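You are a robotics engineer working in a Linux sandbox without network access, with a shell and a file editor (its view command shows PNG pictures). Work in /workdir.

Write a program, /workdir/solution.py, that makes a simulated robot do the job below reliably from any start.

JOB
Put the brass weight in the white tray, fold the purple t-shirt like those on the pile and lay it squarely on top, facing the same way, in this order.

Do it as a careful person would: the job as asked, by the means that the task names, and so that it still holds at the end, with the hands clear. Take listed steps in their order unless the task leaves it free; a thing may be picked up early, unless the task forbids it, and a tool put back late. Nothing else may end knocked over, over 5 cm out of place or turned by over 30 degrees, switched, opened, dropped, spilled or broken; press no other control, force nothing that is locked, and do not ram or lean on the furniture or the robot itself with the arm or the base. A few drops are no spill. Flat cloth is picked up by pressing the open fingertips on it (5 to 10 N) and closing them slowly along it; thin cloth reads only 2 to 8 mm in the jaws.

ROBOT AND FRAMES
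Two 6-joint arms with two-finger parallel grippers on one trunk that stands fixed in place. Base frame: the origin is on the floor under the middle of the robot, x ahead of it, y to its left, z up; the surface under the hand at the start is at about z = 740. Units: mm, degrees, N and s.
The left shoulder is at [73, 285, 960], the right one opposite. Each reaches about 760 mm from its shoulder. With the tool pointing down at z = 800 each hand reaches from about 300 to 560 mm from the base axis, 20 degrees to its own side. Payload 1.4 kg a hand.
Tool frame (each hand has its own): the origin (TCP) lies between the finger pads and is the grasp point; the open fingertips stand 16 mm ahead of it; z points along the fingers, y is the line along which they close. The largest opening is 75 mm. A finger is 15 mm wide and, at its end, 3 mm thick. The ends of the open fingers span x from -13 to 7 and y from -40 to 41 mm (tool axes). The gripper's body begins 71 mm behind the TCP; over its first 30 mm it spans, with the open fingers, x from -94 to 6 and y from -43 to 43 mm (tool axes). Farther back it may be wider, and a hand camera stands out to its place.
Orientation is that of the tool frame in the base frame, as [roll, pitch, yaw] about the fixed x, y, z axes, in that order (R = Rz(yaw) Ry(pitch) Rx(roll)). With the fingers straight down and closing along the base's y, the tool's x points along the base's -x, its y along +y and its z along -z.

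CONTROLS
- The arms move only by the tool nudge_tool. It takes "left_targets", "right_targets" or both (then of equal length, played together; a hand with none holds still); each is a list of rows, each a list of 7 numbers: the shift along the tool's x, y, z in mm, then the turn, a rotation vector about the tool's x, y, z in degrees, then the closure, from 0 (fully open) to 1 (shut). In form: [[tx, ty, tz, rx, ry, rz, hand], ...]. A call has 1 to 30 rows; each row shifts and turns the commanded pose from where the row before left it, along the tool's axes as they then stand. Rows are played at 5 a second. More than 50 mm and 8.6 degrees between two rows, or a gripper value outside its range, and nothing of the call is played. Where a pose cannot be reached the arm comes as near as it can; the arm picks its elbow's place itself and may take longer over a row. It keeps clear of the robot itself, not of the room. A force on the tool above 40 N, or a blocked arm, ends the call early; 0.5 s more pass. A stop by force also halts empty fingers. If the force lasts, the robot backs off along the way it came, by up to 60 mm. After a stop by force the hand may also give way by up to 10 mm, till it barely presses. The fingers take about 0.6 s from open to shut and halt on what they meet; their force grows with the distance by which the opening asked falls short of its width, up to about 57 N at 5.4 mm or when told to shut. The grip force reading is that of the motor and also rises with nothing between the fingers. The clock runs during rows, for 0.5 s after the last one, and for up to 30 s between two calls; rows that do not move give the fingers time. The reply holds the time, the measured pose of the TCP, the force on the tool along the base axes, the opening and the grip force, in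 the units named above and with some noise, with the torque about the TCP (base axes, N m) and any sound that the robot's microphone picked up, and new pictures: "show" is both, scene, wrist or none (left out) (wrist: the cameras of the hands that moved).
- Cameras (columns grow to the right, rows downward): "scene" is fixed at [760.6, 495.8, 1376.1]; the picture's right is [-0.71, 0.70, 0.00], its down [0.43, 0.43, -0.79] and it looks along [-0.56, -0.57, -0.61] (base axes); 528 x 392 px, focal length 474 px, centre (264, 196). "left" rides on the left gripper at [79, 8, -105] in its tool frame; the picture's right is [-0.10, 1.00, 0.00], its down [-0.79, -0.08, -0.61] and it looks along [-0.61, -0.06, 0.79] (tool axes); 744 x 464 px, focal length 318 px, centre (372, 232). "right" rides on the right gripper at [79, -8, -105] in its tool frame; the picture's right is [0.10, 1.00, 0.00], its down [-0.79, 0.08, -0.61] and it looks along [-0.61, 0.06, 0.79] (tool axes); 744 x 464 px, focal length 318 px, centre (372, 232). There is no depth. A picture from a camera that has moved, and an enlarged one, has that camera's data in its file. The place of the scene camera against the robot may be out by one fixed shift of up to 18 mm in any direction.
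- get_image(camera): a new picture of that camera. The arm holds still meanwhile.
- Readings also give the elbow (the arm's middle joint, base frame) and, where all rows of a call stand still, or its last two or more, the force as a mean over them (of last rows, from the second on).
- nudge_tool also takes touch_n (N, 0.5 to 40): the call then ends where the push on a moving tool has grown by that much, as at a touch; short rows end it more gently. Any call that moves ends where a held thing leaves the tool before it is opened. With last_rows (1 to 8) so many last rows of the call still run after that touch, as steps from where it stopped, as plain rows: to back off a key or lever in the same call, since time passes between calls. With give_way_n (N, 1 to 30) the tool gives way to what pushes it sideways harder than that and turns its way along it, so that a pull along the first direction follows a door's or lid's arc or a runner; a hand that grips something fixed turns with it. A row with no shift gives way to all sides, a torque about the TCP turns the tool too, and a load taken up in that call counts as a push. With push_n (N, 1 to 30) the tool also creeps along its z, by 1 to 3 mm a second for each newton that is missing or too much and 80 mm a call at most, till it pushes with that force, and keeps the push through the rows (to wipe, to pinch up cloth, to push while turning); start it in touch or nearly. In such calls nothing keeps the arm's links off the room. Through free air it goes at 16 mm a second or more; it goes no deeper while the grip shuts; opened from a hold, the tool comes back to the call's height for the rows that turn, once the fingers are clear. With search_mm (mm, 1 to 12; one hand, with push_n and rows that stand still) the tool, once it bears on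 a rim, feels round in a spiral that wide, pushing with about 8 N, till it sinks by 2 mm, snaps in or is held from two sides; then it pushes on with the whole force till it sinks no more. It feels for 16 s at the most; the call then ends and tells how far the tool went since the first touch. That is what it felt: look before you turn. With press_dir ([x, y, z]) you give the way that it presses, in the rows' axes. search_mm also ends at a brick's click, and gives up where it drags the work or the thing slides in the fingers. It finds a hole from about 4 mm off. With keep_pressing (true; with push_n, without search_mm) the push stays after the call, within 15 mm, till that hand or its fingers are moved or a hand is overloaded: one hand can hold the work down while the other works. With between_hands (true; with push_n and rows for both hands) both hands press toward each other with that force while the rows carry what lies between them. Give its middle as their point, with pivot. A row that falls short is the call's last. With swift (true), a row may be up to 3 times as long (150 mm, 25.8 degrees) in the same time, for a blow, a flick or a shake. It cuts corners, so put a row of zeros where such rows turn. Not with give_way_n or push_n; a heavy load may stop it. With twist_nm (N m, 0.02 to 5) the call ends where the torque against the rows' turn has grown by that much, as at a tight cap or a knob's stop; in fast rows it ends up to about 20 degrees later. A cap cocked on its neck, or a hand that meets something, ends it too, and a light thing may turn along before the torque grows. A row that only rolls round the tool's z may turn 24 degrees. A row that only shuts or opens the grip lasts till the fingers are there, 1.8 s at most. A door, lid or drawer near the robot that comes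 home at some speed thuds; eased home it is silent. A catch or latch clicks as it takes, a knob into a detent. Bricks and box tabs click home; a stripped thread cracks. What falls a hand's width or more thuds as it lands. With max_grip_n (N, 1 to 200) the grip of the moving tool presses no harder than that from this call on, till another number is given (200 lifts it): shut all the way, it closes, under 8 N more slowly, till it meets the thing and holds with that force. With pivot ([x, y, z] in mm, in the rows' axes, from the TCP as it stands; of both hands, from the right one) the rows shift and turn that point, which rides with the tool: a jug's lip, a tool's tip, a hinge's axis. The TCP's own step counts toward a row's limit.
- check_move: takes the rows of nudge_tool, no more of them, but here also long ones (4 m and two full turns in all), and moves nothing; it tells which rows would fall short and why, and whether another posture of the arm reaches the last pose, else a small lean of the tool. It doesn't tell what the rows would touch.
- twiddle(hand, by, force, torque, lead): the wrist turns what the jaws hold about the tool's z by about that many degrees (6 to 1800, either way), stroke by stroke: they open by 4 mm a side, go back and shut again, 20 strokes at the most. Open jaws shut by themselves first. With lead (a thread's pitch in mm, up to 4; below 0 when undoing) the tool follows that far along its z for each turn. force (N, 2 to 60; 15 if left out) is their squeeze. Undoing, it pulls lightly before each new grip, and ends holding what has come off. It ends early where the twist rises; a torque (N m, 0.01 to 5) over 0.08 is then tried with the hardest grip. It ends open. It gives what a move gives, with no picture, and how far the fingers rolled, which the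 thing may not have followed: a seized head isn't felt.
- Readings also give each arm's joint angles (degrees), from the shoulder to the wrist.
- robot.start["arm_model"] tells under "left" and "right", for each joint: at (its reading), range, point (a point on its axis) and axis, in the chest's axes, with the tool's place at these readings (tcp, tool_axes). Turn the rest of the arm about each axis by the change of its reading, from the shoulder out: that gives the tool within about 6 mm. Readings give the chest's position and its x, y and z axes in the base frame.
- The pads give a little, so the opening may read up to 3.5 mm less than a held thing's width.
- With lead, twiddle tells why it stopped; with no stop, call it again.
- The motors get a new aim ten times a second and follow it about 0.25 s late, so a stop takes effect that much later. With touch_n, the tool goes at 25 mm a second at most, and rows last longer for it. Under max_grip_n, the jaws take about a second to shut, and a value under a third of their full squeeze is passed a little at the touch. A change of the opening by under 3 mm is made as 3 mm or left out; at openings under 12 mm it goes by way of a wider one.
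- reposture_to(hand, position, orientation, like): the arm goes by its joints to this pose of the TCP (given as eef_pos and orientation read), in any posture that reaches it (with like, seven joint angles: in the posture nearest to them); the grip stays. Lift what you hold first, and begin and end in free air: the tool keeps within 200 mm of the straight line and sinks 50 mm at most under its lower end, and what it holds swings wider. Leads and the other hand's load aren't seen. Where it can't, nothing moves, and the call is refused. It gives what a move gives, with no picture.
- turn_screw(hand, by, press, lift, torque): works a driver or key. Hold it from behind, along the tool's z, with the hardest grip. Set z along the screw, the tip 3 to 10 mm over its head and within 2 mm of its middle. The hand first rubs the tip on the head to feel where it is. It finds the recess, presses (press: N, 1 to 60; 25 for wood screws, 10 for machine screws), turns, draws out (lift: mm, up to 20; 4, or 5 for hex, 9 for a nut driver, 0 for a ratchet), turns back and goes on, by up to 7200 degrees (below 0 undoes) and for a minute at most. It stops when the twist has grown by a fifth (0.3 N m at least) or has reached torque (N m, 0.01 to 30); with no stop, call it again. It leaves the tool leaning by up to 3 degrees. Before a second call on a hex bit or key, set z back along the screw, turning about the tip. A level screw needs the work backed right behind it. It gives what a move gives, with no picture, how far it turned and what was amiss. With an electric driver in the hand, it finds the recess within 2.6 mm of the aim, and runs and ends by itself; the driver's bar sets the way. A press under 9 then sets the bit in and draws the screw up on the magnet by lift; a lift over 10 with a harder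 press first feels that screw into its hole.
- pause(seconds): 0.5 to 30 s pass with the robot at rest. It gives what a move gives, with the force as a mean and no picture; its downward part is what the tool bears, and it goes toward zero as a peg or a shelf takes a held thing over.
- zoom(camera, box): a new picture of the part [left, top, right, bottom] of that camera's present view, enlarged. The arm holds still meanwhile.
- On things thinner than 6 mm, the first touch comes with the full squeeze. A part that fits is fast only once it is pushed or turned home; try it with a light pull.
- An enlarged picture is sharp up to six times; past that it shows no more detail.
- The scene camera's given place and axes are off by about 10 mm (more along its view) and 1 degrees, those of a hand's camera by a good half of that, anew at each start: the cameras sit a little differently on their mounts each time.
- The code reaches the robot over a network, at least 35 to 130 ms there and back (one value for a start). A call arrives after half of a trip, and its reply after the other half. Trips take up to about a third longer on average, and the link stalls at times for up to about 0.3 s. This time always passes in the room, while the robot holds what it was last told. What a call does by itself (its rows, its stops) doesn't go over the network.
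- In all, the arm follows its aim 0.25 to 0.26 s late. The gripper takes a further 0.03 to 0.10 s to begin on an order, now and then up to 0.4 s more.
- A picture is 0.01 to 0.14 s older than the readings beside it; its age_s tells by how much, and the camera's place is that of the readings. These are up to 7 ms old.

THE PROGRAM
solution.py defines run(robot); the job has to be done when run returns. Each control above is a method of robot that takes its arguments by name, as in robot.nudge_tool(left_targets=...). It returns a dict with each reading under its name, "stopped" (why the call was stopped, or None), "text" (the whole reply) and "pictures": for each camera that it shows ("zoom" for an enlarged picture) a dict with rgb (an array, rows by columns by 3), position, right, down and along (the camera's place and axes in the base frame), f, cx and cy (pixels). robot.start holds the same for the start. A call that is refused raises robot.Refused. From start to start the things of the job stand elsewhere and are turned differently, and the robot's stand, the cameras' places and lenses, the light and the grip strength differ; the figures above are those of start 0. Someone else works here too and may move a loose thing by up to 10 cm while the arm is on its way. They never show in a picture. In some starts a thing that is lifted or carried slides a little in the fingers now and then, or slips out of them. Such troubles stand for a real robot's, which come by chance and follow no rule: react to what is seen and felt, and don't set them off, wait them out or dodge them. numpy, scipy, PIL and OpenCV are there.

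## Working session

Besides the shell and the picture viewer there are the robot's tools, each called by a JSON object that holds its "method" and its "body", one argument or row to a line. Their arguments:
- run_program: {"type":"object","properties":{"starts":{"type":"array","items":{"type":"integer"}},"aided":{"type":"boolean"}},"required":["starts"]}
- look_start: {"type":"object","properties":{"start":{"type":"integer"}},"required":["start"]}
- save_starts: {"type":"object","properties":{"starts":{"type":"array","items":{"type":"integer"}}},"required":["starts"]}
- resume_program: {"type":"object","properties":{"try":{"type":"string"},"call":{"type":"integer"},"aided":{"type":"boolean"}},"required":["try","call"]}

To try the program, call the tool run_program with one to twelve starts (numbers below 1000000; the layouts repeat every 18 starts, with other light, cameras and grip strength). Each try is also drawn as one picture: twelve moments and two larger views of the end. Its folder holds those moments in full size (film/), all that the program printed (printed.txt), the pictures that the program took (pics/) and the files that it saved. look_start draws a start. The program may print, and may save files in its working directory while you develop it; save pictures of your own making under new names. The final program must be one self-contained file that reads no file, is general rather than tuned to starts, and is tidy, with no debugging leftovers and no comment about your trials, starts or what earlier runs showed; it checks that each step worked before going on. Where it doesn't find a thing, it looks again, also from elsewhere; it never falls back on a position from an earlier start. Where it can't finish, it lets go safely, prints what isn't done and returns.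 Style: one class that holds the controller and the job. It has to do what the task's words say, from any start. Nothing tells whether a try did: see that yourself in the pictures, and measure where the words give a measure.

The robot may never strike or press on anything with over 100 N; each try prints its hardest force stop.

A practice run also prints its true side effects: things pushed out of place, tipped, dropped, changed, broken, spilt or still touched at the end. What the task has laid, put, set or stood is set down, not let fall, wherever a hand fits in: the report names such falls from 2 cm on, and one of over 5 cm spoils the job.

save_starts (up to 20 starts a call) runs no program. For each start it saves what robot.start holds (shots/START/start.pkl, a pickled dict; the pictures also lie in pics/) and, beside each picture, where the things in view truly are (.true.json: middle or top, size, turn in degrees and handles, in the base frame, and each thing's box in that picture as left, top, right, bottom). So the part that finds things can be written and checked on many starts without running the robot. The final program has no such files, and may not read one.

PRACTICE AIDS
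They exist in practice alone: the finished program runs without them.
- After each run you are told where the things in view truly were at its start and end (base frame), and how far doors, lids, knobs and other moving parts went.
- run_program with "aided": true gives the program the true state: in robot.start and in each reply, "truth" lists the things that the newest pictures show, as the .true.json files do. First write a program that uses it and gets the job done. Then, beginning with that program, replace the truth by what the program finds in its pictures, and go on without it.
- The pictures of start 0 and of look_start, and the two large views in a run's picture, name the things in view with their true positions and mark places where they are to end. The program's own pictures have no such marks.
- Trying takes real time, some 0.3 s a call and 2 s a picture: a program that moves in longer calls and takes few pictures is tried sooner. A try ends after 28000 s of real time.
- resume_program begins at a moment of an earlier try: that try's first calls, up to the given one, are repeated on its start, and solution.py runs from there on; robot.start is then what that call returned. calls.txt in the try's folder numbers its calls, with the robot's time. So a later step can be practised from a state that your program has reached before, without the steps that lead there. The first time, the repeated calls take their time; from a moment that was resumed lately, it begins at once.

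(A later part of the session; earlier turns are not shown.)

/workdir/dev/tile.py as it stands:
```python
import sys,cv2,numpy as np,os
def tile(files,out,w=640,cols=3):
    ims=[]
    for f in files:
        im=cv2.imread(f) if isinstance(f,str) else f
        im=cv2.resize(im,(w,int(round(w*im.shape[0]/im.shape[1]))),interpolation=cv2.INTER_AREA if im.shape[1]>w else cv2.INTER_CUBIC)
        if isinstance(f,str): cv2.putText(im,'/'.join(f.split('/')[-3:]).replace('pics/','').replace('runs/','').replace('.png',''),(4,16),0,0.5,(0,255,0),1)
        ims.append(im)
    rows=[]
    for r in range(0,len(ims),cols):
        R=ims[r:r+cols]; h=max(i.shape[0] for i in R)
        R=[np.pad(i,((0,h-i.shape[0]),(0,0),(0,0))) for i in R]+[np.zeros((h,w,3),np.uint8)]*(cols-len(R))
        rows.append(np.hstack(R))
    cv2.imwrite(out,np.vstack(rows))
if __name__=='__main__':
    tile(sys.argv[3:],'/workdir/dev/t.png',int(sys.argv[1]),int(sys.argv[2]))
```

View /workdir/dev/t.png

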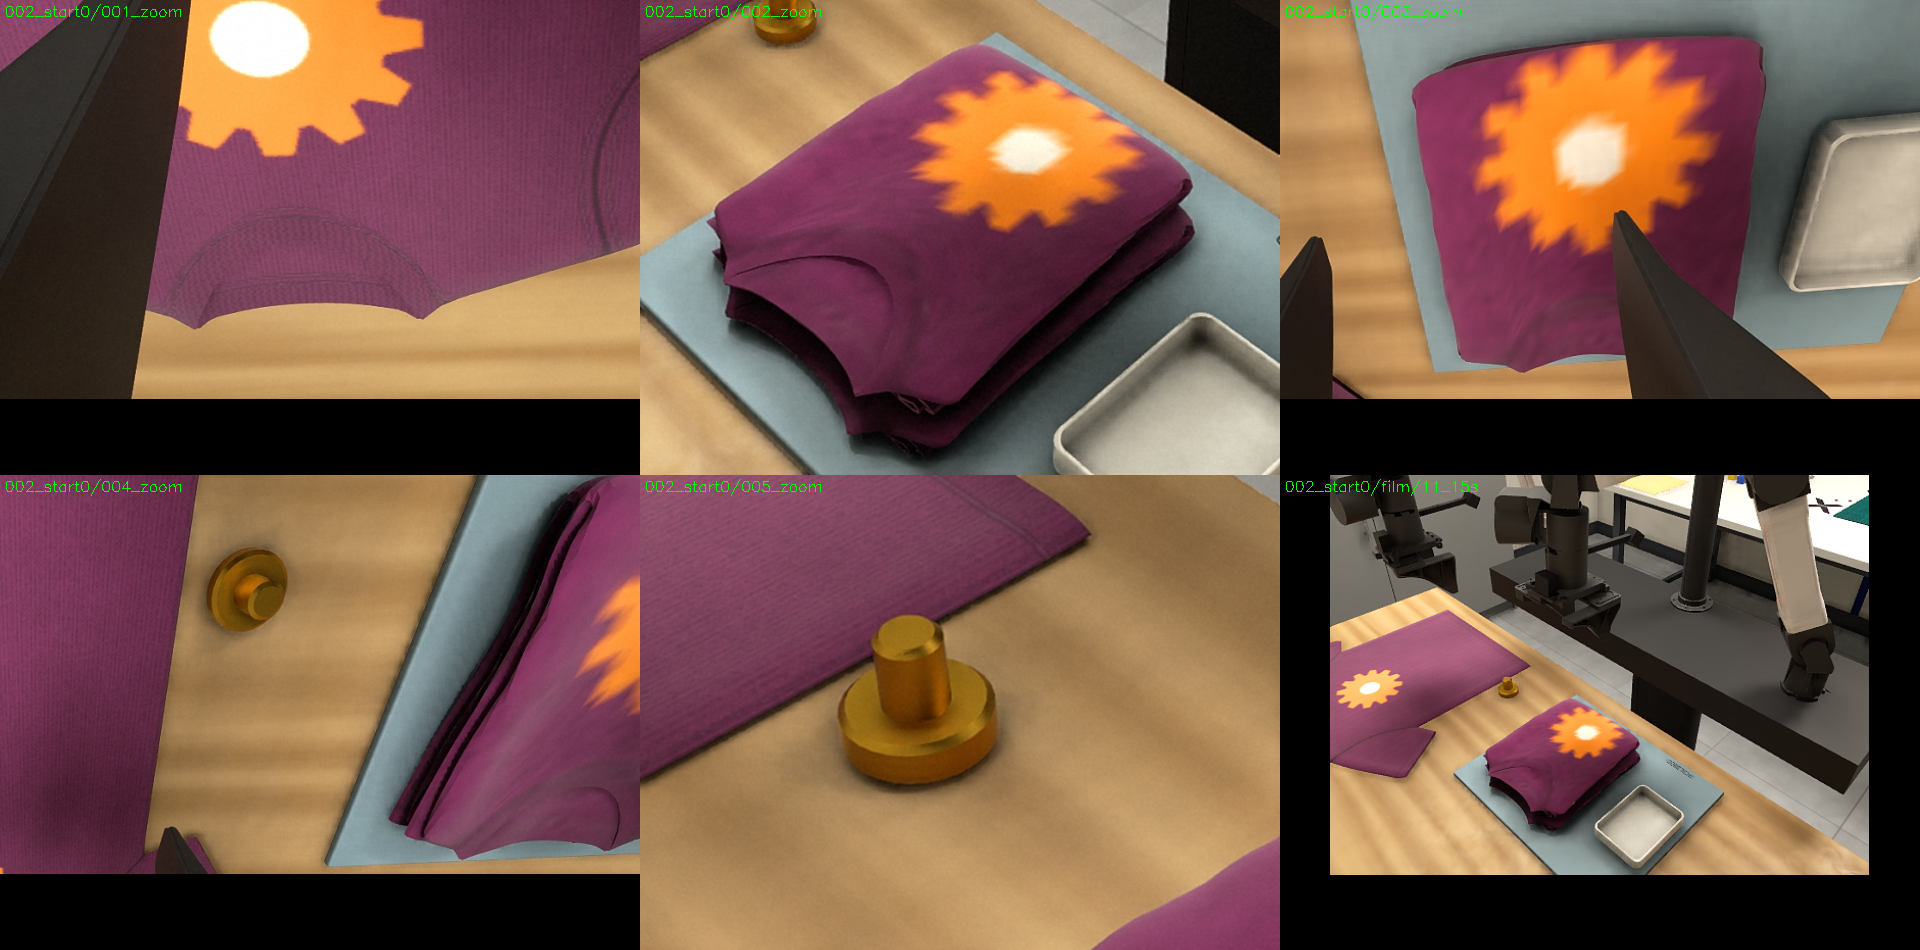

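View /workdir/runs/002_start0/film.png

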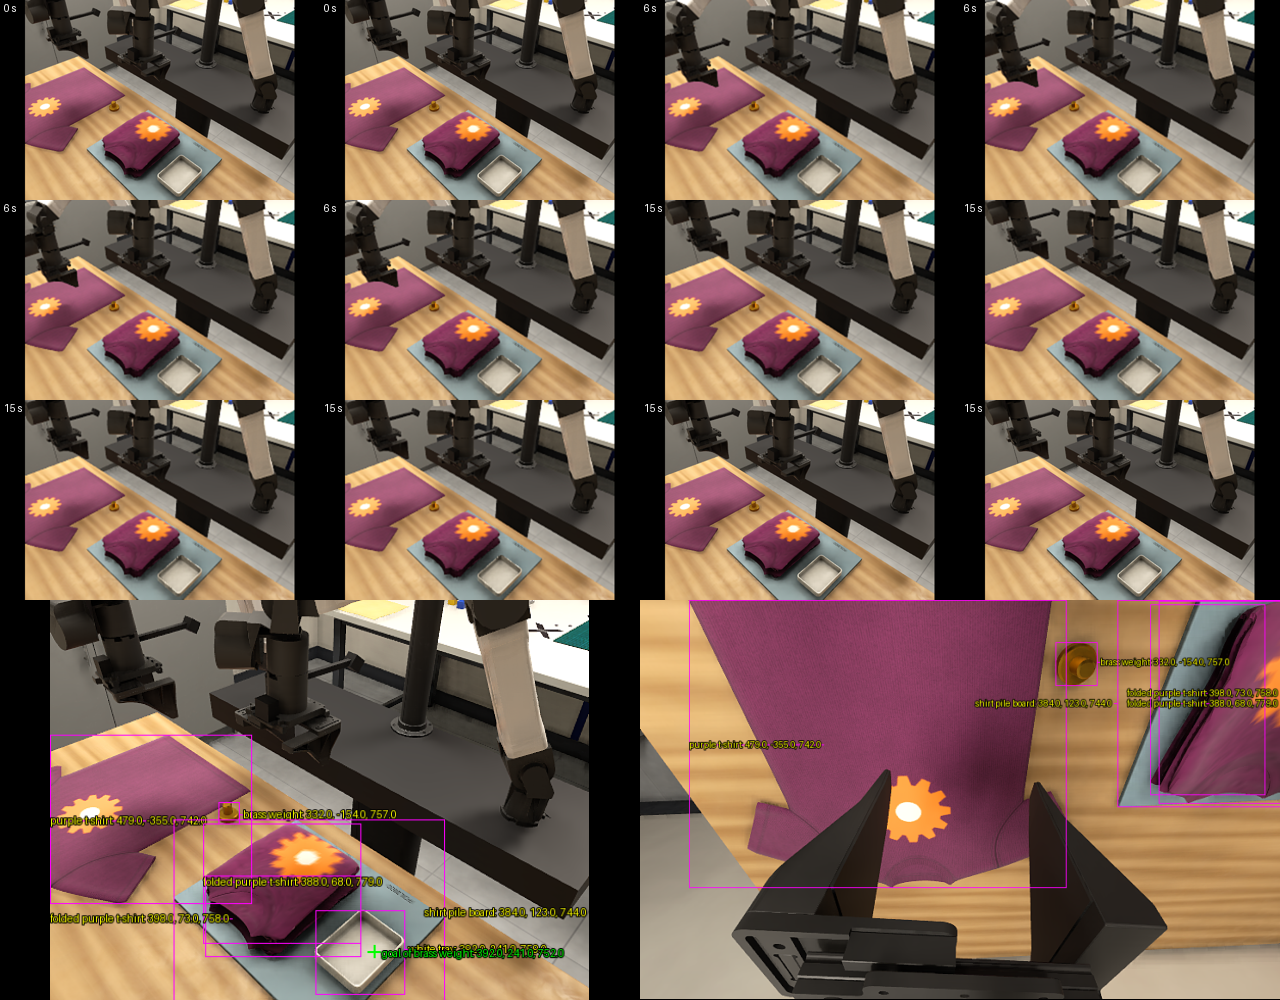

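```bash
cd /workdir && cat > dev/lib.py <<'E'
import numpy as np, os, time, pickle, cv2
from scipy.spatial.transform import Rotation as Rot
H=('left','right')
DOWN=np.diag([-1.,1.,-1.])
def rv(v): return Rot.from_rotvec(np.asarray(v,float),degrees=True).as_matrix()
def logr(R): return Rot.from_matrix(R).as_rotvec(degrees=True)
def rz(a): return rv([0,0,a])
def eul(o): return Rot.from_euler('xyz',o,degrees=True).as_matrix()
def unit(v): v=np.asarray(v,float); return v/np.linalg.norm(v)
def startno(): return int(os.getcwd().split('start')[-1].split('_')[0])
def axrot(a,t):
    K=np.array([[0,-a[2],a[1]],[a[2],0,-a[0]],[-a[1],a[0],0]])
    return np.eye(3)+np.sin(t)*K+(1-np.cos(t))*K@K
J=[0,1,3,4,5,6]
class Kin:
    def __init__(s,m,chest=(0,0,960)):
        s.at=np.array(m['at'])[J]; s.rng=np.array(m['range'])[J]
        s.pt=np.array(m['point'])[J]+chest; s.ax=np.array([unit(a) for a in np.array(m['axis'])[J]])
        s.tcp=np.array(m['tcp'])+chest; s.R=Rot.from_matrix(np.array(m['tool_axes']).T).as_matrix()
    def fk(s,q,full=False):
        R=np.eye(3); t=np.zeros(3); P=[];A=[]
        for a,p,d in zip(s.ax,s.pt,np.radians(q-s.at)):
            P.append(R@p+t);A.append(R@a)
            Q=axrot(a,d); t=t+R@(p-Q@p); R=R@Q
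        if full: return R@s.tcp+t,R@s.R,np.array(P),np.array(A)
        return R@s.tcp+t,R@s.R
    def ik(s,p,R,q=None,n=40):
        q=s.at.copy() if q is None else np.array(q,float)
        for i in range(n):
            p0,R0,P,A=s.fk(q,True)
            e=np.r_[p-p0,200*np.radians(logr(R@R0.T))]
            if np.linalg.norm(e)<0.2: break
            Jm=np.vstack([np.cross(A,p0-P).T,200*A.T])
            d=np.degrees(np.linalg.solve(Jm.T@Jm+30*np.eye(6),Jm.T@e))
            d*=min(1,20/np.abs(d).max())
            q=np.clip(q+d,s.rng[:,0],s.rng[:,1])
        return q,np.linalg.norm(e)
class Bot:
    def __init__(s,robot):
        s.r=robot; s.last=robot.start
        am=robot.start.get('arm_model') or pickle.load(open('/workdir/shots/0/start.pkl','rb'))['arm_model']
        s.kin={h:Kin(am[h]) for h in H}
        s.cmd={h:s.pose(h) for h in H}
        s.grip={h:(1.0 if s.last[h+'_gripper_width']<15 else 1-s.last[h+'_gripper_width']/75) for h in H}
        s.log=[]; s.t0=time.time(); s.n=0
    def pose(s,h): return np.array(s.last[h+'_eef_pos'],float),eul(s.last[h+'_orientation'])
    def q(s,h): return np.array(s.last[h+'_joint angles'])[J]
    def say(s,tag,hs=H):
        r=s.last
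        for h in hs:
            p,R=s.pose(h)
            print(f"{tag:10s} {h[0]} t={r['time']:.1f}/{time.time()-s.t0:.0f} p={p} dp={np.round(p-s.cmd[h][0],1)} dR={np.round(logr(R@s.cmd[h][1].T),1)} F={r.get(h+'_mean force',r[h+'_contact_force'])} w={r[h+'_gripper_width']} g={r[h+'_grip_force']} {r['stopped'] or ''}")
        extra={k:v for k,v in r.items() if not k.startswith(('left_','right_','chest')) and k not in('text','time','pictures','truth','stopped','arm_model') and 'joints allow' not in k}
        if extra: print('      ',extra)
    def play(s,paths,tag='',**kw):
        """paths: hand -> list of (p,R,g) absolute"""
        n=len(next(iter(paths.values())))
        for a in range(0,n,30):
            args={}
            for h,path in paths.items():
                p0,R0=s.cmd[h]; rows=[]
                for p,R,g in path[a:a+30]:
                    g=s.grip[h] if g is None else g
                    rows.append([*map(float,R0.T@(p-p0)),*map(float,logr(R0.T@R)),float(g)]); p0,R0=np.array(p,float),R; s.grip[h]=g
                s.cmd[h]=(p0,R0); args[h+'_targets']=rows
            s.last=s.r.nudge_tool(**args,**kw)
            if s.last['stopped']: break
        s.say(tag,list(paths))
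        return s.last
    def move(s,goals,speed=200,turn=40,hold=0,tag='move',**kw):
        """goals: hand -> (p,R,g) or list of them"""
        goals={h:(g if isinstance(g,list) else [g]) for h,g in goals.items()}
        paths={h:[] for h in goals}; cur={h:s.cmd[h] for h in goals}
        for i in range(len(next(iter(goals.values())))):
            n=1; seg={}
            for h in goals:
                p,R,g=(list(goals[h][i])+[None,None])[:3]
                p=cur[h][0] if p is None else np.array(p,float); R=cur[h][1] if R is None else R
                w=logr(cur[h][1].T@R); seg[h]=(p,R,g,w)
                n=max(n,np.linalg.norm(p-cur[h][0])/(speed/5),np.linalg.norm(w)/(turn/5))
            n=int(np.ceil(n))
            for h,(p,R,g,w) in seg.items():
                for k in range(1,n+1): paths[h].append((cur[h][0]+(p-cur[h][0])*k/n,cur[h][1]@rv(w*k/n),g))
                cur[h]=(p,R)
        for h in paths: paths[h]+=[paths[h][-1]]*hold
        return s.play(paths,tag,**kw)
    def sync(s,h): s.cmd[h]=s.pose(h)
    def snap(s,cam,tag='',box=None):
        r=s.r.get_image(camera=cam) if box is None else s.r.zoom(camera=cam,box=[int(b) for b in box])
        pic=next(iter(r['pictures'].values()))
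        s.n+=1
        rec=dict(cam=cam,tag=tag,pic=pic,truth=r.get('truth'),state={k:v for k,v in s.last.items() if k.startswith(('left_','right_','time'))},cmd=dict(s.cmd))
        os.makedirs('s',exist_ok=True)
        pickle.dump(rec,open(f's/{s.n:03d}_{cam}_{tag}.pkl','wb'))
        cv2.imwrite(f's/{s.n:03d}_{cam}_{tag}.png',pic['rgb'][:,:,::-1])
        s.truth=r.get('truth')
        return pic
    def shirt(s,truth=None):
        for o in truth or s.truth or []:
            if o['name']=='purple t-shirt': return o
def project(pic,P):
    d=np.asarray(P,float)-pic['position']; z=d@pic['along']
    return np.stack([pic['cx']+pic['f']*(d@pic['right'])/z,pic['cy']+pic['f']*(d@pic['down'])/z],-1)
E
cat > solution.py <<'E'
import sys; sys.path.insert(0,'/workdir/dev')
from lib import *
def run(robot):
    b=Bot(robot); v=startno()//18
    sh=b.shirt(robot.start['truth']); xh=sh['corners'][0][0]; yc=sh['centre'][1]
    op,dx,F=[(75,100,7),(40,100,7),(25,100,7),(40,20,7),(25,20,7),(40,20,4)][v]
    P=np.array([xh+dx,yc+94,790.]); g=1-op/75
    b.move({'right':[(P+[0,0,100],DOWN,g),(P,DOWN,g)],'left':[([P[0]-30,P[1]+200,950],rz(-45)@DOWN),([P[0]-60,P[1]+190,870],rz(-70)@DOWN)]},hold=1)
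    b.snap('right','above')
    b.play({'right':[(P,DOWN,g)]*12},'push',push_n=F)
    print(b.last['text'])
    b.snap('right','push'); b.snap('left','push')
    b.play({'right':[(P,DOWN,x) for x in np.linspace(g,1,12)]+[(P,DOWN,1)]*2},'close',push_n=F)
    b.snap('right','closed'); b.snap('left','closed')
    P=np.array([P[0],P[1],b.pose('right')[0][2]-3]); b.cmd['right']=(P,DOWN)
    for dz in (50,150,280):
        b.move({'right':(P+[0,0,dz],)},speed=100,hold=2,tag='lift')
        b.snap('left',f'lift{dz}'); b.snap('scene',f'lift{dz}'); print(b.shirt())
    b.snap('right','top')
E
```

```text
(no output)
```

{"method": "run_program", "body": {
  "starts": [13,31,49,67,85,103],
  "aided": true
}}

```text
start 13: the program crashed; ended at 0 s after 1 calls; force stops 0; side effects: none; picture: runs/003_start13/film.png
truly, at the start (base frame, mm): brass weight middle [324.0, -23.0, 757.0], turned 72.0 degrees; white tray top [469.0, 348.0, 752.0], turned 84.0 degrees; purple t-shirt middle [529.0, -255.0, 742.0], its own corners (two of the hem, then the upper outer ends) [[298.0, -88.0, 742.0], [298.0, -421.0, 742.0], [644.0, -507.0, 743.0], [644.0, -3.0, 743.0]], the middle of its top edge [732.0, -255.0, 742.0], 100% lying open; folded purple t-shirt middle [445.0, 177.0, 779.0], turned -95.0 degrees; folded purple t-shirt middle [455.0, 175.0, 758.0], turned -98.0 degrees; shirt pile board middle [448.0, 231.0, 744.0], turned -96.0 degrees; white tray middle [469.0, 348.0, 759.0], turned -96.0 degrees
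truly, at the end (base frame, mm): brass weight middle [324.0, -23.0, 757.0], turned 72.0 degrees; white tray top [469.0, 348.0, 752.0], turned 84.0 degrees; purple t-shirt middle [529.0, -255.0, 742.0], its own corners (two of the hem, then the upper outer ends) [[298.0, -88.0, 742.0], [298.0, -421.0, 742.0], [644.0, -507.0, 743.0], [644.0, -3.0, 743.0]], the middle of its top edge [732.0, -255.0, 742.0], 100% lying open; folded purple t-shirt middle [445.0, 177.0, 779.0], turned -95.0 degrees; folded purple t-shirt middle [455.0, 175.0, 758.0], turned -98.0 degrees; shirt pile board middle [448.0, 231.0, 744.0], turned -96.0 degrees; white tray middle [469.0, 348.0, 759.0], turned -96.0 degrees
Traceback (most recent call last):
  File "solution.py", line 8, in run
    b.move({'right':[(P+[0,0,100],DOWN,g),(P,DOWN,g)],'left':[([P[0]-30,P[1]+200,950],rz(-45)@DOWN),([P[0]-60,P[1]+190,870],rz(-70)@DOWN)]},hold=1)
    ~~~~~~^^^^^^^^^^^^^^^^^^^^^^^^^^^^^^^^^^^^^^^^^^^^^^^^^^^^^^^^^^^^^^^^^^^^^^^^^^^^^^^^^^^^^^^^^^^^^^^^^^^^^^^^^^^^^^^^^^^^^^^^^^^^^^^^^^^^^^^^^
  File "/workdir/dev/lib.py", line 86, in move
    return s.play(paths,tag,**kw)
           ~~~~~~^^^^^^^^^^^^^^^^
  File "/workdir/dev/lib.py", line 66, in play
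    s.last=s.r.nudge_tool(**args,**kw)
           ~~~~~~~~~~~~~~^^^^^^^^^^^^^
Refused: -0.002666666666666595 is not a number from 0 to 1

start 31: the program ran to its end; ended at 16 s after 18 calls; force stops 0; side effects: demo tee is still touched; picture: runs/003_start31/film.png
truly, at the start (base frame, mm): brass weight middle [324.0, -23.0, 757.0], turned 72.0 degrees; white tray top [469.0, 348.0, 752.0], turned 84.0 degrees; purple t-shirt middle [529.0, -255.0, 742.0], its own corners (two of the hem, then the upper outer ends) [[298.0, -88.0, 742.0], [298.0, -421.0, 742.0], [644.0, -507.0, 743.0], [644.0, -3.0, 743.0]], the middle of its top edge [732.0, -255.0, 742.0], 100% lying open; folded purple t-shirt middle [445.0, 177.0, 779.0], turned -95.0 degrees; folded purple t-shirt middle [455.0, 175.0, 758.0], turned -98.0 degrees; shirt pile board middle [448.0, 231.0, 744.0], turned -96.0 degrees; white tray middle [469.0, 348.0, 759.0], turned -96.0 degrees
truly, at the end (base frame, mm): brass weight middle [324.0, -23.0, 757.0], turned 72.0 degrees; white tray top [469.0, 348.0, 752.0], turned 84.0 degrees; purple t-shirt middle [451.0, -190.0, 817.0], its own corners (two of the hem, then the upper outer ends) [[345.0, -175.0, 885.0], [324.0, -103.0, 744.0], [522.0, -408.0, 742.0], [378.0, -90.0, 741.0]], the middle of its top edge [591.0, -161.0, 742.0], 41% lying open; folded purple t-shirt middle [445.0, 177.0, 779.0], turned -95.0 degrees; folded purple t-shirt middle [455.0, 175.0, 758.0], turned -98.0 degrees; shirt pile board middle [448.0, 231.0, 744.0], turned -96.0 degrees; white tray middle [469.0, 348.0, 759.0], turned -96.0 degrees
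5.6]
left_orientation: [-179.4, -0.8, 110.7]
left_contact_force: [3.3, -2.9, -0.1]
left_mean force: [3.31, -3.22, 0.09]
left_moment: [0.04, 0.0, 0.02]
left_gripper_width: 74.9
left_grip_force: 0.0
left_joint angles: [46.7, 39.0, 0.0, 78.5, 63.5, 89.8, -22.6]
left_elbow: [187.9, 165.2, 1165.2]
right_eef_pos: [401.0, -158.4, 757.8]
right_orientation: [-180.0, 0.7, 179.8]
right_contact_force: [-0.4, 0.9, 1.5]
right_mean force: [-0.18, 0.14, 2.35]
right_moment: [-0.03, 0.01, -0.03]
right_gripper_width: 40.0
right_grip_force: 0.1
right_joint angles: [20.3, 44.3, 0.0, 96.0, 39.0, 90.2, 20.4]
right_elbow: [251.9, -229.1, 1149.0]
right joints allow a turn about the tool's z of: [100.0, -40.0]
chest position: [-0.1, -0.1, 960.0]
chest axes: [[1.0, 0.0, 0.0], [0.0, 1.0, 0.0], [0.0, 0.0, 1.0]]
close      r t=9.6/48 p=[ 401.3 -156.8  756.2] dp=[  3.3   4.2 -33.8] dR=[ 0.5 -0.5  0.2] F=[-2.21, -0.72, 7.61] w=3.2 g=36.7 
lift       r t=11.3/67 p=[ 394.6 -159.2  779.1] dp=[ -3.4   1.8 -24.1] dR=[0.1 0.6 0.2] F=[-0.03, -0.06, -2.04] w=3.2 g=37.0 
{'name': 'purple t-shirt', 'centre': [521.0, -246.0, 744.0], 'corners': [[307.0, -92.0, 742.0], [291.0, -396.0, 746.0], [628.0, -497.0, 743.0], [625.0, -1.0, 743.0]], 'top_z': 774.0, 'own_corners': [[307.0, -92.0, 742.0], [291.0, -396.0, 746.0], [628.0, -497.0, 743.0], [625.0, -1.0, 743.0]], 'lies_open': 0.99, 'neck': [723.0, -247.0, 742.0]}
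lift       r t=13.4/90 p=[ 397.5 -159.   878.8] dp=[ -0.5   2.  -24.4] dR=[-0.1  1.   0.3] F=[-0.12, -0.05, -2.34] w=3.2 g=37.0 
{'name': 'purple t-shirt', 'centre': [500.0, -227.0, 765.0], 'corners': [[270.0, -311.0, 750.0], [590.0, -480.0, 743.0], [707.0, -169.0, 742.0], [547.0, 1.0, 743.0]], 'top_z': 873.0, 'own_corners': [[323.0, -149.0, 782.0], [270.0, -311.0, 750.0], [601.0, -473.0, 743.0], [559.0, -3.0, 742.0]], 'lies_open': 0.79, 'neck': [693.0, -223.0, 742.0]}
lift       r t=15.5/110 p=[ 396.8 -159.6  992.6] dp=[ -1.2   1.4 -40.6] dR=[0.2 0.1 0.2] F=[-2.2, -0.2, -1.9] w=3.2 g=36.6 
       {'right hand out of reach, approached as far as the arm can': 'row 7 (row 7: joint 4 at its end (1 is at the shoulder); short by 20.0 mm and 0.0 degrees)'}
{'name': 'purple t-shirt', 'centre': [451.0, -190.0, 817.0], 'corners': [[328.0, -93.0, 747.0], [510.0, -412.0, 743.0], [566.0, -362.0, 742.0], [596.0, -105.0, 742.0]], 'top_z': 988.0, 'own_corners': [[345.0, -176.0, 885.0], [324.0, -104.0, 744.0], [522.0, -408.0, 742.0], [378.0, -90.0, 741.0]], 'lies_open': 0.41, 'neck': [591.0, -161.0, 742.0]}

start 49: the program ran to its end; ended at 23 s after 18 calls; force stops 0; side effects: demo tee is still touched; picture: runs/003_start49/film.png
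truly, at the start (base frame, mm): brass weight middle [324.0, -23.0, 757.0], turned 72.0 degrees; white tray top [469.0, 348.0, 752.0], turned 84.0 degrees; purple t-shirt middle [529.0, -255.0, 742.0], its own corners (two of the hem, then the upper outer ends) [[298.0, -88.0, 742.0], [298.0, -421.0, 742.0], [644.0, -507.0, 743.0], [644.0, -3.0, 743.0]], the middle of its top edge [732.0, -255.0, 742.0], 100% lying open; folded purple t-shirt middle [445.0, 177.0, 779.0], turned -95.0 degrees; folded purple t-shirt middle [455.0, 175.0, 758.0], turned -98.0 degrees; shirt pile board middle [448.0, 231.0, 744.0], turned -96.0 degrees; white tray middle [469.0, 348.0, 759.0], turned -96.0 degrees
truly, at the end (base frame, mm): brass weight middle [324.0, -23.0, 757.0], turned 72.0 degrees; white tray top [469.0, 348.0, 752.0], turned 84.0 degrees; purple t-shirt middle [448.0, -195.0, 808.0], its own corners (two of the hem, then the upper outer ends) [[352.0, -156.0, 880.0], [333.0, -99.0, 743.0], [521.0, -421.0, 743.0], [395.0, -35.0, 741.0]], the middle of its top edge [596.0, -179.0, 742.0], 47% lying open; folded purple t-shirt middle [445.0, 177.0, 779.0], turned -95.0 degrees; folded purple t-shirt middle [455.0, 175.0, 758.0], turned -98.0 degrees; shirt pile board middle [448.0, 231.0, 744.0], turned -96.0 degrees; white tray middle [469.0, 348.0, 759.0], turned -96.0 degrees
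4]
left_orientation: [-179.8, -0.6, 110.5]
left_contact_force: [3.0, -3.5, -0.3]
left_mean force: [2.94, -2.82, 0.13]
left_moment: [0.01, -0.02, 0.01]
left_gripper_width: 74.9
left_grip_force: 0.1
left_joint angles: [46.7, 38.8, 0.0, 78.6, 63.2, 90.0, -22.8]
left_elbow: [187.0, 164.9, 1165.9]
right_eef_pos: [401.5, -161.5, 758.5]
right_orientation: [-180.0, 0.5, -179.8]
right_contact_force: [0.0, 0.4, 1.4]
right_mean force: [0.01, -0.52, 2.25]
right_moment: [-0.04, -0.02, 0.05]
right_gripper_width: 25.4
right_grip_force: 0.0
right_joint angles: [19.8, 44.3, 0.0, 95.8, 39.3, 90.2, 19.7]
right_elbow: [252.1, -231.0, 1148.8]
right joints allow a turn about the tool's z of: [100.0, -40.0]
chest position: [0.1, -0.1, 960.0]
chest axes: [[1.0, 0.0, 0.0], [0.0, 1.0, 0.0], [0.0, 0.0, 1.0]]
close      r t=16.1/107 p=[ 402.2 -160.1  756.2] dp=[  4.2   0.9 -33.8] dR=[ 0.4 -0.7  0.1] F=[0.56, -0.2, 9.0] w=3.5 g=7.4 
lift       r t=17.9/136 p=[ 395.  -162.9  779.9] dp=[ -3.   -1.9 -23.3] dR=[-0.   0.5  0.2] F=[0.15, -0.64, -2.41] w=3.5 g=5.5 
{'name': 'purple t-shirt', 'centre': [523.0, -253.0, 743.0], 'corners': [[302.0, -101.0, 742.0], [296.0, -415.0, 742.0], [641.0, -502.0, 743.0], [625.0, -1.0, 742.0]], 'top_z': 771.0, 'own_corners': [[302.0, -101.0, 742.0], [296.0, -415.0, 742.0], [641.0, -502.0, 743.0], [625.0, -1.0, 742.0]], 'lies_open': 1.0, 'neck': [725.0, -248.0, 742.0]}
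lift       r t=20.0/174 p=[ 396.6 -162.7  879.2] dp=[ -1.4  -1.7 -24. ] dR=[-0.1  0.7  0.2] F=[-0.5, -0.64, -2.13] w=3.5 g=5.4 
{'name': 'purple t-shirt', 'centre': [501.0, -233.0, 761.0], 'corners': [[274.0, -338.0, 742.0], [598.0, -489.0, 743.0], [702.0, -175.0, 742.0], [558.0, 12.0, 743.0]], 'top_z': 870.0, 'own_corners': [[339.0, -164.0, 769.0], [274.0, -338.0, 742.0], [609.0, -482.0, 743.0], [570.0, 6.0, 742.0]], 'lies_open': 0.85, 'neck': [691.0, -230.0, 742.0]}
lift       r t=22.2/206 p=[ 397.8 -162.5  994.5] dp=[ -0.2  -1.5 -38.7] dR=[ 0.3 -0.4  0.2] F=[1.6, -1.4, -0.5] w=1.6 g=54.1 
       {'right hand out of reach, approached as far as the arm can': 'row 7 (row 7: joint 4 at its end (1 is at the shoulder); short by 20.0 mm and 0.0 degrees)'}
{'name': 'purple t-shirt', 'centre': [448.0, -195.0, 808.0], 'corners': [[319.0, -166.0, 917.0], [509.0, -425.0, 743.0], [623.0, -229.0, 742.0], [395.0, -35.0, 741.0]], 'top_z': 985.0, 'own_corners': [[352.0, -157.0, 880.0], [333.0, -99.0, 743.0], [521.0, -421.0, 743.0], [395.0, -35.0, 741.0]], 'lies_open': 0.47, 'neck': [596.0, -179.0, 742.0]}

start 67: the program ran to its end; ended at 23 s after 18 calls; force stops 0; side effects: demo tee is still touched; picture: runs/003_start67/film.png
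truly, at the start (base frame, mm): brass weight middle [324.0, -23.0, 757.0], turned 72.0 degrees; white tray top [469.0, 348.0, 752.0], turned 84.0 degrees; purple t-shirt middle [529.0, -255.0, 742.0], its own corners (two of the hem, then the upper outer ends) [[298.0, -88.0, 742.0], [298.0, -421.0, 742.0], [644.0, -507.0, 743.0], [644.0, -3.0, 743.0]], the middle of its top edge [732.0, -255.0, 742.0], 100% lying open; folded purple t-shirt middle [445.0, 177.0, 779.0], turned -95.0 degrees; folded purple t-shirt middle [455.0, 175.0, 758.0], turned -98.0 degrees; shirt pile board middle [448.0, 231.0, 744.0], turned -96.0 degrees; white tray middle [469.0, 348.0, 759.0], turned -96.0 degrees
truly, at the end (base frame, mm): brass weight middle [324.0, -23.0, 757.0], turned 72.0 degrees; white tray top [469.0, 348.0, 752.0], turned 84.0 degrees; purple t-shirt middle [416.0, -198.0, 810.0], its own corners (two of the hem, then the upper outer ends) [[280.0, -152.0, 964.0], [282.0, -160.0, 773.0], [480.0, -432.0, 743.0], [403.0, -18.0, 741.0]], the middle of its top edge [582.0, -186.0, 742.0], 51% lying open; folded purple t-shirt middle [445.0, 177.0, 779.0], turned -95.0 degrees; folded purple t-shirt middle [455.0, 175.0, 758.0], turned -98.0 degrees; shirt pile board middle [448.0, 231.0, 744.0], turned -96.0 degrees; white tray middle [469.0, 348.0, 759.0], turned -96.0 degrees
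     r t=5.8/13 p=[ 319.4 -162.1  757.2] dp=[  1.4  -1.1 -32.8] dR=[ 0.  -0.5  0.1] F=[-0.33, -0.45, 2.76] w=40.0 g=0.0 
time: 5.8
left_eef_pos: [259.8, 27.6, 874.2]
left_orientation: [179.7, 0.6, 110.8]
left_contact_force: [0.8, -0.9, 1.3]
left_mean force: [0.49, -0.24, 1.2]
left_moment: [-0.01, 0.03, 0.01]
left_gripper_width: 74.9
left_grip_force: 0.0
left_joint angles: [55.6, 26.7, 0.0, 95.7, 56.9, 90.1, -13.7]
left_elbow: [138.0, 186.1, 1196.0]
right_eef_pos: [319.4, -162.1, 757.2]
right_orientation: [180.0, 0.5, -179.9]
right_contact_force: [0.3, -0.9, 5.1]
right_mean force: [-0.33, -0.45, 2.76]
right_moment: [0.02, 0.03, -0.01]
right_gripper_width: 40.0
right_grip_force: 0.0
right_joint angles: [24.5, 32.1, 0.0, 119.0, 28.3, 90.2, 24.5]
right_elbow: [205.9, -233.1, 1184.1]
right joints allow a turn about the tool's z of: [90.0, -40.0]
chest position: [0.1, -0.0, 959.9]
chest axes: [[1.0, 0.0, 0.0], [0.0, 1.0, 0.0], [0.0, 0.0, 1.0]]
close      r t=16.3/108 p=[ 319.2 -160.1  756.4] dp=[  1.2   0.9 -33.6] dR=[ 0.6 -0.4  0.1] F=[-0.41, -0.7, 9.22] w=4.4 g=5.5 
lift       r t=18.1/125 p=[ 313.1 -163.1  789.8] dp=[ -4.9  -2.1 -13.6] dR=[-0.   0.8  0.1] F=[0.23, -0.4, -2.47] w=4.2 g=5.3 
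{'name': 'purple t-shirt', 'centre': [517.0, -249.0, 745.0], 'corners': [[284.0, -124.0, 742.0], [283.0, -400.0, 742.0], [628.0, -500.0, 743.0], [624.0, -2.0, 742.0]], 'top_z': 787.0, 'own_corners': [[284.0, -124.0, 742.0], [283.0, -400.0, 742.0], [628.0, -500.0, 743.0], [624.0, -2.0, 742.0]], 'lies_open': 0.99, 'neck': [721.0, -250.0, 742.0]}
lift       r t=20.2/144 p=[ 314.7 -162.7  886.9] dp=[ -3.3  -1.7 -16.5] dR=[-0.   0.8  0.1] F=[-0.09, 0.28, -2.33] w=3.1 g=53.6 
{'name': 'purple t-shirt', 'centre': [489.0, -233.0, 761.0], 'corners': [[259.0, -321.0, 742.0], [581.0, -491.0, 743.0], [703.0, -180.0, 742.0], [560.0, 6.0, 743.0]], 'top_z': 884.0, 'own_corners': [[280.0, -162.0, 825.0], [259.0, -321.0, 742.0], [592.0, -484.0, 743.0], [571.0, 1.0, 742.0]], 'lies_open': 0.85, 'neck': [687.0, -235.0, 742.0]}
lift       r t=22.8/165 p=[ 316.8 -162.4 1020.1] dp=[ -1.2  -1.4 -13.3] dR=[0.3 0.1 0.1] F=[-2.5, -1.37, -2.68] w=3.1 g=53.8 
{'name': 'purple t-shirt', 'centre': [416.0, -198.0, 810.0], 'corners': [[281.0, -160.0, 773.0], [469.0, -438.0, 743.0], [597.0, -131.0, 742.0], [391.0, -18.0, 742.0]], 'top_z': 1017.0, 'own_corners': [[280.0, -152.0, 964.0], [281.0, -160.0, 773.0], [480.0, -432.0, 743.0], [403.0, -18.0, 741.0]], 'lies_open': 0.51, 'neck': [582.0, -186.0, 742.0]}

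start 85: the program ran to its end; ended at 21 s after 18 calls; force stops 0; side effects: demo tee is still touched; picture: runs/003_start85/film.png
truly, at the start (base frame, mm): brass weight middle [324.0, -23.0, 757.0], turned 72.0 degrees; white tray top [469.0, 348.0, 752.0], turned 84.0 degrees; purple t-shirt middle [529.0, -255.0, 742.0], its own corners (two of the hem, then the upper outer ends) [[298.0, -88.0, 742.0], [298.0, -421.0, 742.0], [644.0, -507.0, 743.0], [644.0, -2.0, 743.0]], the middle of its top edge [732.0, -255.0, 742.0], 100% lying open; folded purple t-shirt middle [445.0, 177.0, 779.0], turned -95.0 degrees; folded purple t-shirt middle [455.0, 175.0, 758.0], turned -98.0 degrees; shirt pile board middle [448.0, 232.0, 744.0], turned -96.0 degrees; white tray middle [469.0, 348.0, 759.0], turned -96.0 degrees
truly, at the end (base frame, mm): brass weight middle [324.0, -23.0, 757.0], turned 72.0 degrees; white tray top [469.0, 348.0, 752.0], turned 84.0 degrees; purple t-shirt middle [415.0, -200.0, 800.0], its own corners (two of the hem, then the upper outer ends) [[260.0, -169.0, 979.0], [273.0, -147.0, 760.0], [503.0, -448.0, 743.0], [443.0, 28.0, 741.0]], the middle of its top edge [580.0, -193.0, 742.0], 61% lying open; folded purple t-shirt middle [445.0, 177.0, 779.0], turned -95.0 degrees; folded purple t-shirt middle [455.0, 175.0, 758.0], turned -98.0 degrees; shirt pile board middle [448.0, 232.0, 744.0], turned -96.0 degrees; white tray middle [469.0, 348.0, 759.0], turned -96.0 degrees
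   r t=5.9/11 p=[ 319.3 -159.2  757.8] dp=[  1.3   1.8 -32.2] dR=[ 0.1 -0.5  0.1] F=[-0.06, -0.14, 2.26] w=25.4 g=0.0 
time: 5.9
left_eef_pos: [260.8, 27.6, 876.2]
left_orientation: [179.7, 0.4, 110.5]
left_contact_force: [0.3, -0.6, 0.8]
left_mean force: [0.34, -0.03, 1.13]
left_moment: [0.03, -0.01, 0.06]
left_gripper_width: 74.9
left_grip_force: 0.1
left_joint angles: [55.5, 26.8, 0.0, 95.1, 57.6, 90.2, -14.0]
left_elbow: [139.0, 185.1, 1196.2]
right_eef_pos: [319.3, -159.2, 757.8]
right_orientation: [179.9, 0.5, -179.9]
right_contact_force: [-0.9, -0.9, 2.3]
right_mean force: [-0.06, -0.14, 2.26]
right_moment: [-0.02, 0.07, 0.01]
right_gripper_width: 25.4
right_grip_force: 0.0
right_joint angles: [25.0, 32.2, 0.0, 118.7, 28.6, 90.1, 24.9]
right_elbow: [205.9, -232.0, 1182.9]
right joints allow a turn about the tool's z of: [90.0, -40.0]
chest position: [-0.0, -0.2, 960.0]
chest axes: [[1.0, 0.0, 0.0], [0.0, 1.0, 0.0], [0.0, 0.0, 1.0]]
close      r t=14.6/89 p=[ 319.9 -158.2  756.6] dp=[  1.9   2.8 -33.4] dR=[ 0.4 -0.5  0. ] F=[-0.88, -0.66, 9.18] w=3.5 g=9.5 
lift       r t=16.3/116 p=[ 313.6 -161.   787.4] dp=[ -4.4   0.  -16.2] dR=[-0.   0.4  0.1] F=[0.19, -0.36, -1.85] w=3.5 g=8.0 
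{'name': 'purple t-shirt', 'centre': [521.0, -252.0, 744.0], 'corners': [[285.0, -116.0, 742.0], [290.0, -412.0, 742.0], [638.0, -502.0, 743.0], [628.0, 0.0, 742.0]], 'top_z': 783.0, 'own_corners': [[285.0, -116.0, 742.0], [290.0, -412.0, 742.0], [638.0, -502.0, 743.0], [628.0, 0.0, 742.0]], 'lies_open': 1.0, 'neck': [724.0, -249.0, 742.0]}
lift       r t=18.5/156 p=[ 317.4 -160.3  886.8] dp=[ -0.6   0.7 -16.8] dR=[-0.1  0.5  0. ] F=[-0.17, -0.37, -2.0] w=3.1 g=7.3 
{'name': 'purple t-shirt', 'centre': [494.0, -237.0, 758.0], 'corners': [[267.0, -345.0, 742.0], [598.0, -498.0, 743.0], [704.0, -182.0, 742.0], [582.0, 18.0, 743.0]], 'top_z': 882.0, 'own_corners': [[277.0, -165.0, 817.0], [267.0, -345.0, 742.0], [608.0, -491.0, 743.0], [592.0, 11.0, 742.0]], 'lies_open': 0.9, 'neck': [689.0, -237.0, 742.0]}
lift       r t=21.0/186 p=[ 319.5 -159.5 1022. ] dp=[  1.5   1.5 -11.6] dR=[ 0.4 -0.6  0.1] F=[-2.84, -1.62, -2.68] w=3.1 g=7.0 
{'name': 'purple t-shirt', 'centre': [414.0, -200.0, 800.0], 'corners': [[260.0, -168.0, 979.0], [493.0, -456.0, 743.0], [600.0, -246.0, 742.0], [431.0, 31.0, 742.0]], 'top_z': 1018.0, 'own_corners': [[260.0, -168.0, 979.0], [270.0, -149.0, 760.0], [503.0, -448.0, 743.0], [443.0, 28.0, 741.0]], 'lies_open': 0.61, 'neck': [580.0, -193.0, 742.0]}

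start 103: the program crashed; ended at 0 s after 1 calls; force stops 0; side effects: none; picture: runs/003_start103/film.png
truly, at the start (base frame, mm): brass weight middle [324.0, -23.0, 757.0], turned 72.0 degrees; white tray top [469.0, 348.0, 752.0], turned 84.0 degrees; purple t-shirt middle [529.0, -255.0, 742.0], its own corners (two of the hem, then the upper outer ends) [[298.0, -88.0, 742.0], [298.0, -421.0, 742.0], [644.0, -507.0, 743.0], [644.0, -3.0, 743.0]], the middle of its top edge [732.0, -255.0, 742.0], 100% lying open; folded purple t-shirt middle [445.0, 177.0, 779.0], turned -95.0 degrees; folded purple t-shirt middle [455.0, 175.0, 758.0], turned -98.0 degrees; shirt pile board middle [448.0, 231.0, 744.0], turned -96.0 degrees; white tray middle [469.0, 348.0, 759.0], turned -96.0 degrees
truly, at the end (base frame, mm): brass weight middle [324.0, -23.0, 757.0], turned 72.0 degrees; white tray top [469.0, 348.0, 752.0], turned 84.0 degrees; purple t-shirt middle [529.0, -255.0, 742.0], its own corners (two of the hem, then the upper outer ends) [[298.0, -88.0, 742.0], [298.0, -421.0, 742.0], [644.0, -507.0, 743.0], [644.0, -3.0, 743.0]], the middle of its top edge [732.0, -255.0, 742.0], 100% lying open; folded purple t-shirt middle [445.0, 177.0, 779.0], turned -95.0 degrees; folded purple t-shirt middle [455.0, 175.0, 758.0], turned -98.0 degrees; shirt pile board middle [448.0, 231.0, 744.0], turned -96.0 degrees; white tray middle [469.0, 348.0, 759.0], turned -96.0 degrees
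Traceback (most recent call last):
  File "solution.py", line 8, in run
    b.move({'right':[(P+[0,0,100],DOWN,g),(P,DOWN,g)],'left':[([P[0]-30,P[1]+200,950],rz(-45)@DOWN),([P[0]-60,P[1]+190,870],rz(-70)@DOWN)]},hold=1)
    ~~~~~~^^^^^^^^^^^^^^^^^^^^^^^^^^^^^^^^^^^^^^^^^^^^^^^^^^^^^^^^^^^^^^^^^^^^^^^^^^^^^^^^^^^^^^^^^^^^^^^^^^^^^^^^^^^^^^^^^^^^^^^^^^^^^^^^^^^^^^^^^
  File "/workdir/dev/lib.py", line 86, in move
    return s.play(paths,tag,**kw)
           ~~~~~~^^^^^^^^^^^^^^^^
  File "/workdir/dev/lib.py", line 66, in play
    s.last=s.r.nudge_tool(**args,**kw)
           ~~~~~~~~~~~~~~^^^^^^^^^^^^^
Refused: -0.0013333333333331865 is not a number from 0 to 1
```

```bash
cd /workdir; ls -la --time-style=full-iso runs/003_*/solution.py runs/003_*/film.png | awk '{print $7,$9}'; python3 dev/tile.py 480 4 runs/003_start31/s/*.png
```

```text
00:00:00.000000000 runs/003_start103/film.png
08:27:42.423480801 runs/003_start103/solution.py
00:00:00.000000000 runs/003_start13/film.png
08:27:42.944944866 runs/003_start13/solution.py
00:00:00.000000000 runs/003_start31/film.png
08:27:44.019797442 runs/003_start31/solution.py
00:00:00.000000000 runs/003_start49/film.png
08:27:43.706280323 runs/003_start49/solution.py
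00:00:00.000000000 runs/003_start67/film.png
08:27:43.821587893 runs/003_start67/solution.py
00:00:00.000000000 runs/003_start85/film.png
08:27:43.612884581 runs/003_start85/solution.py
```

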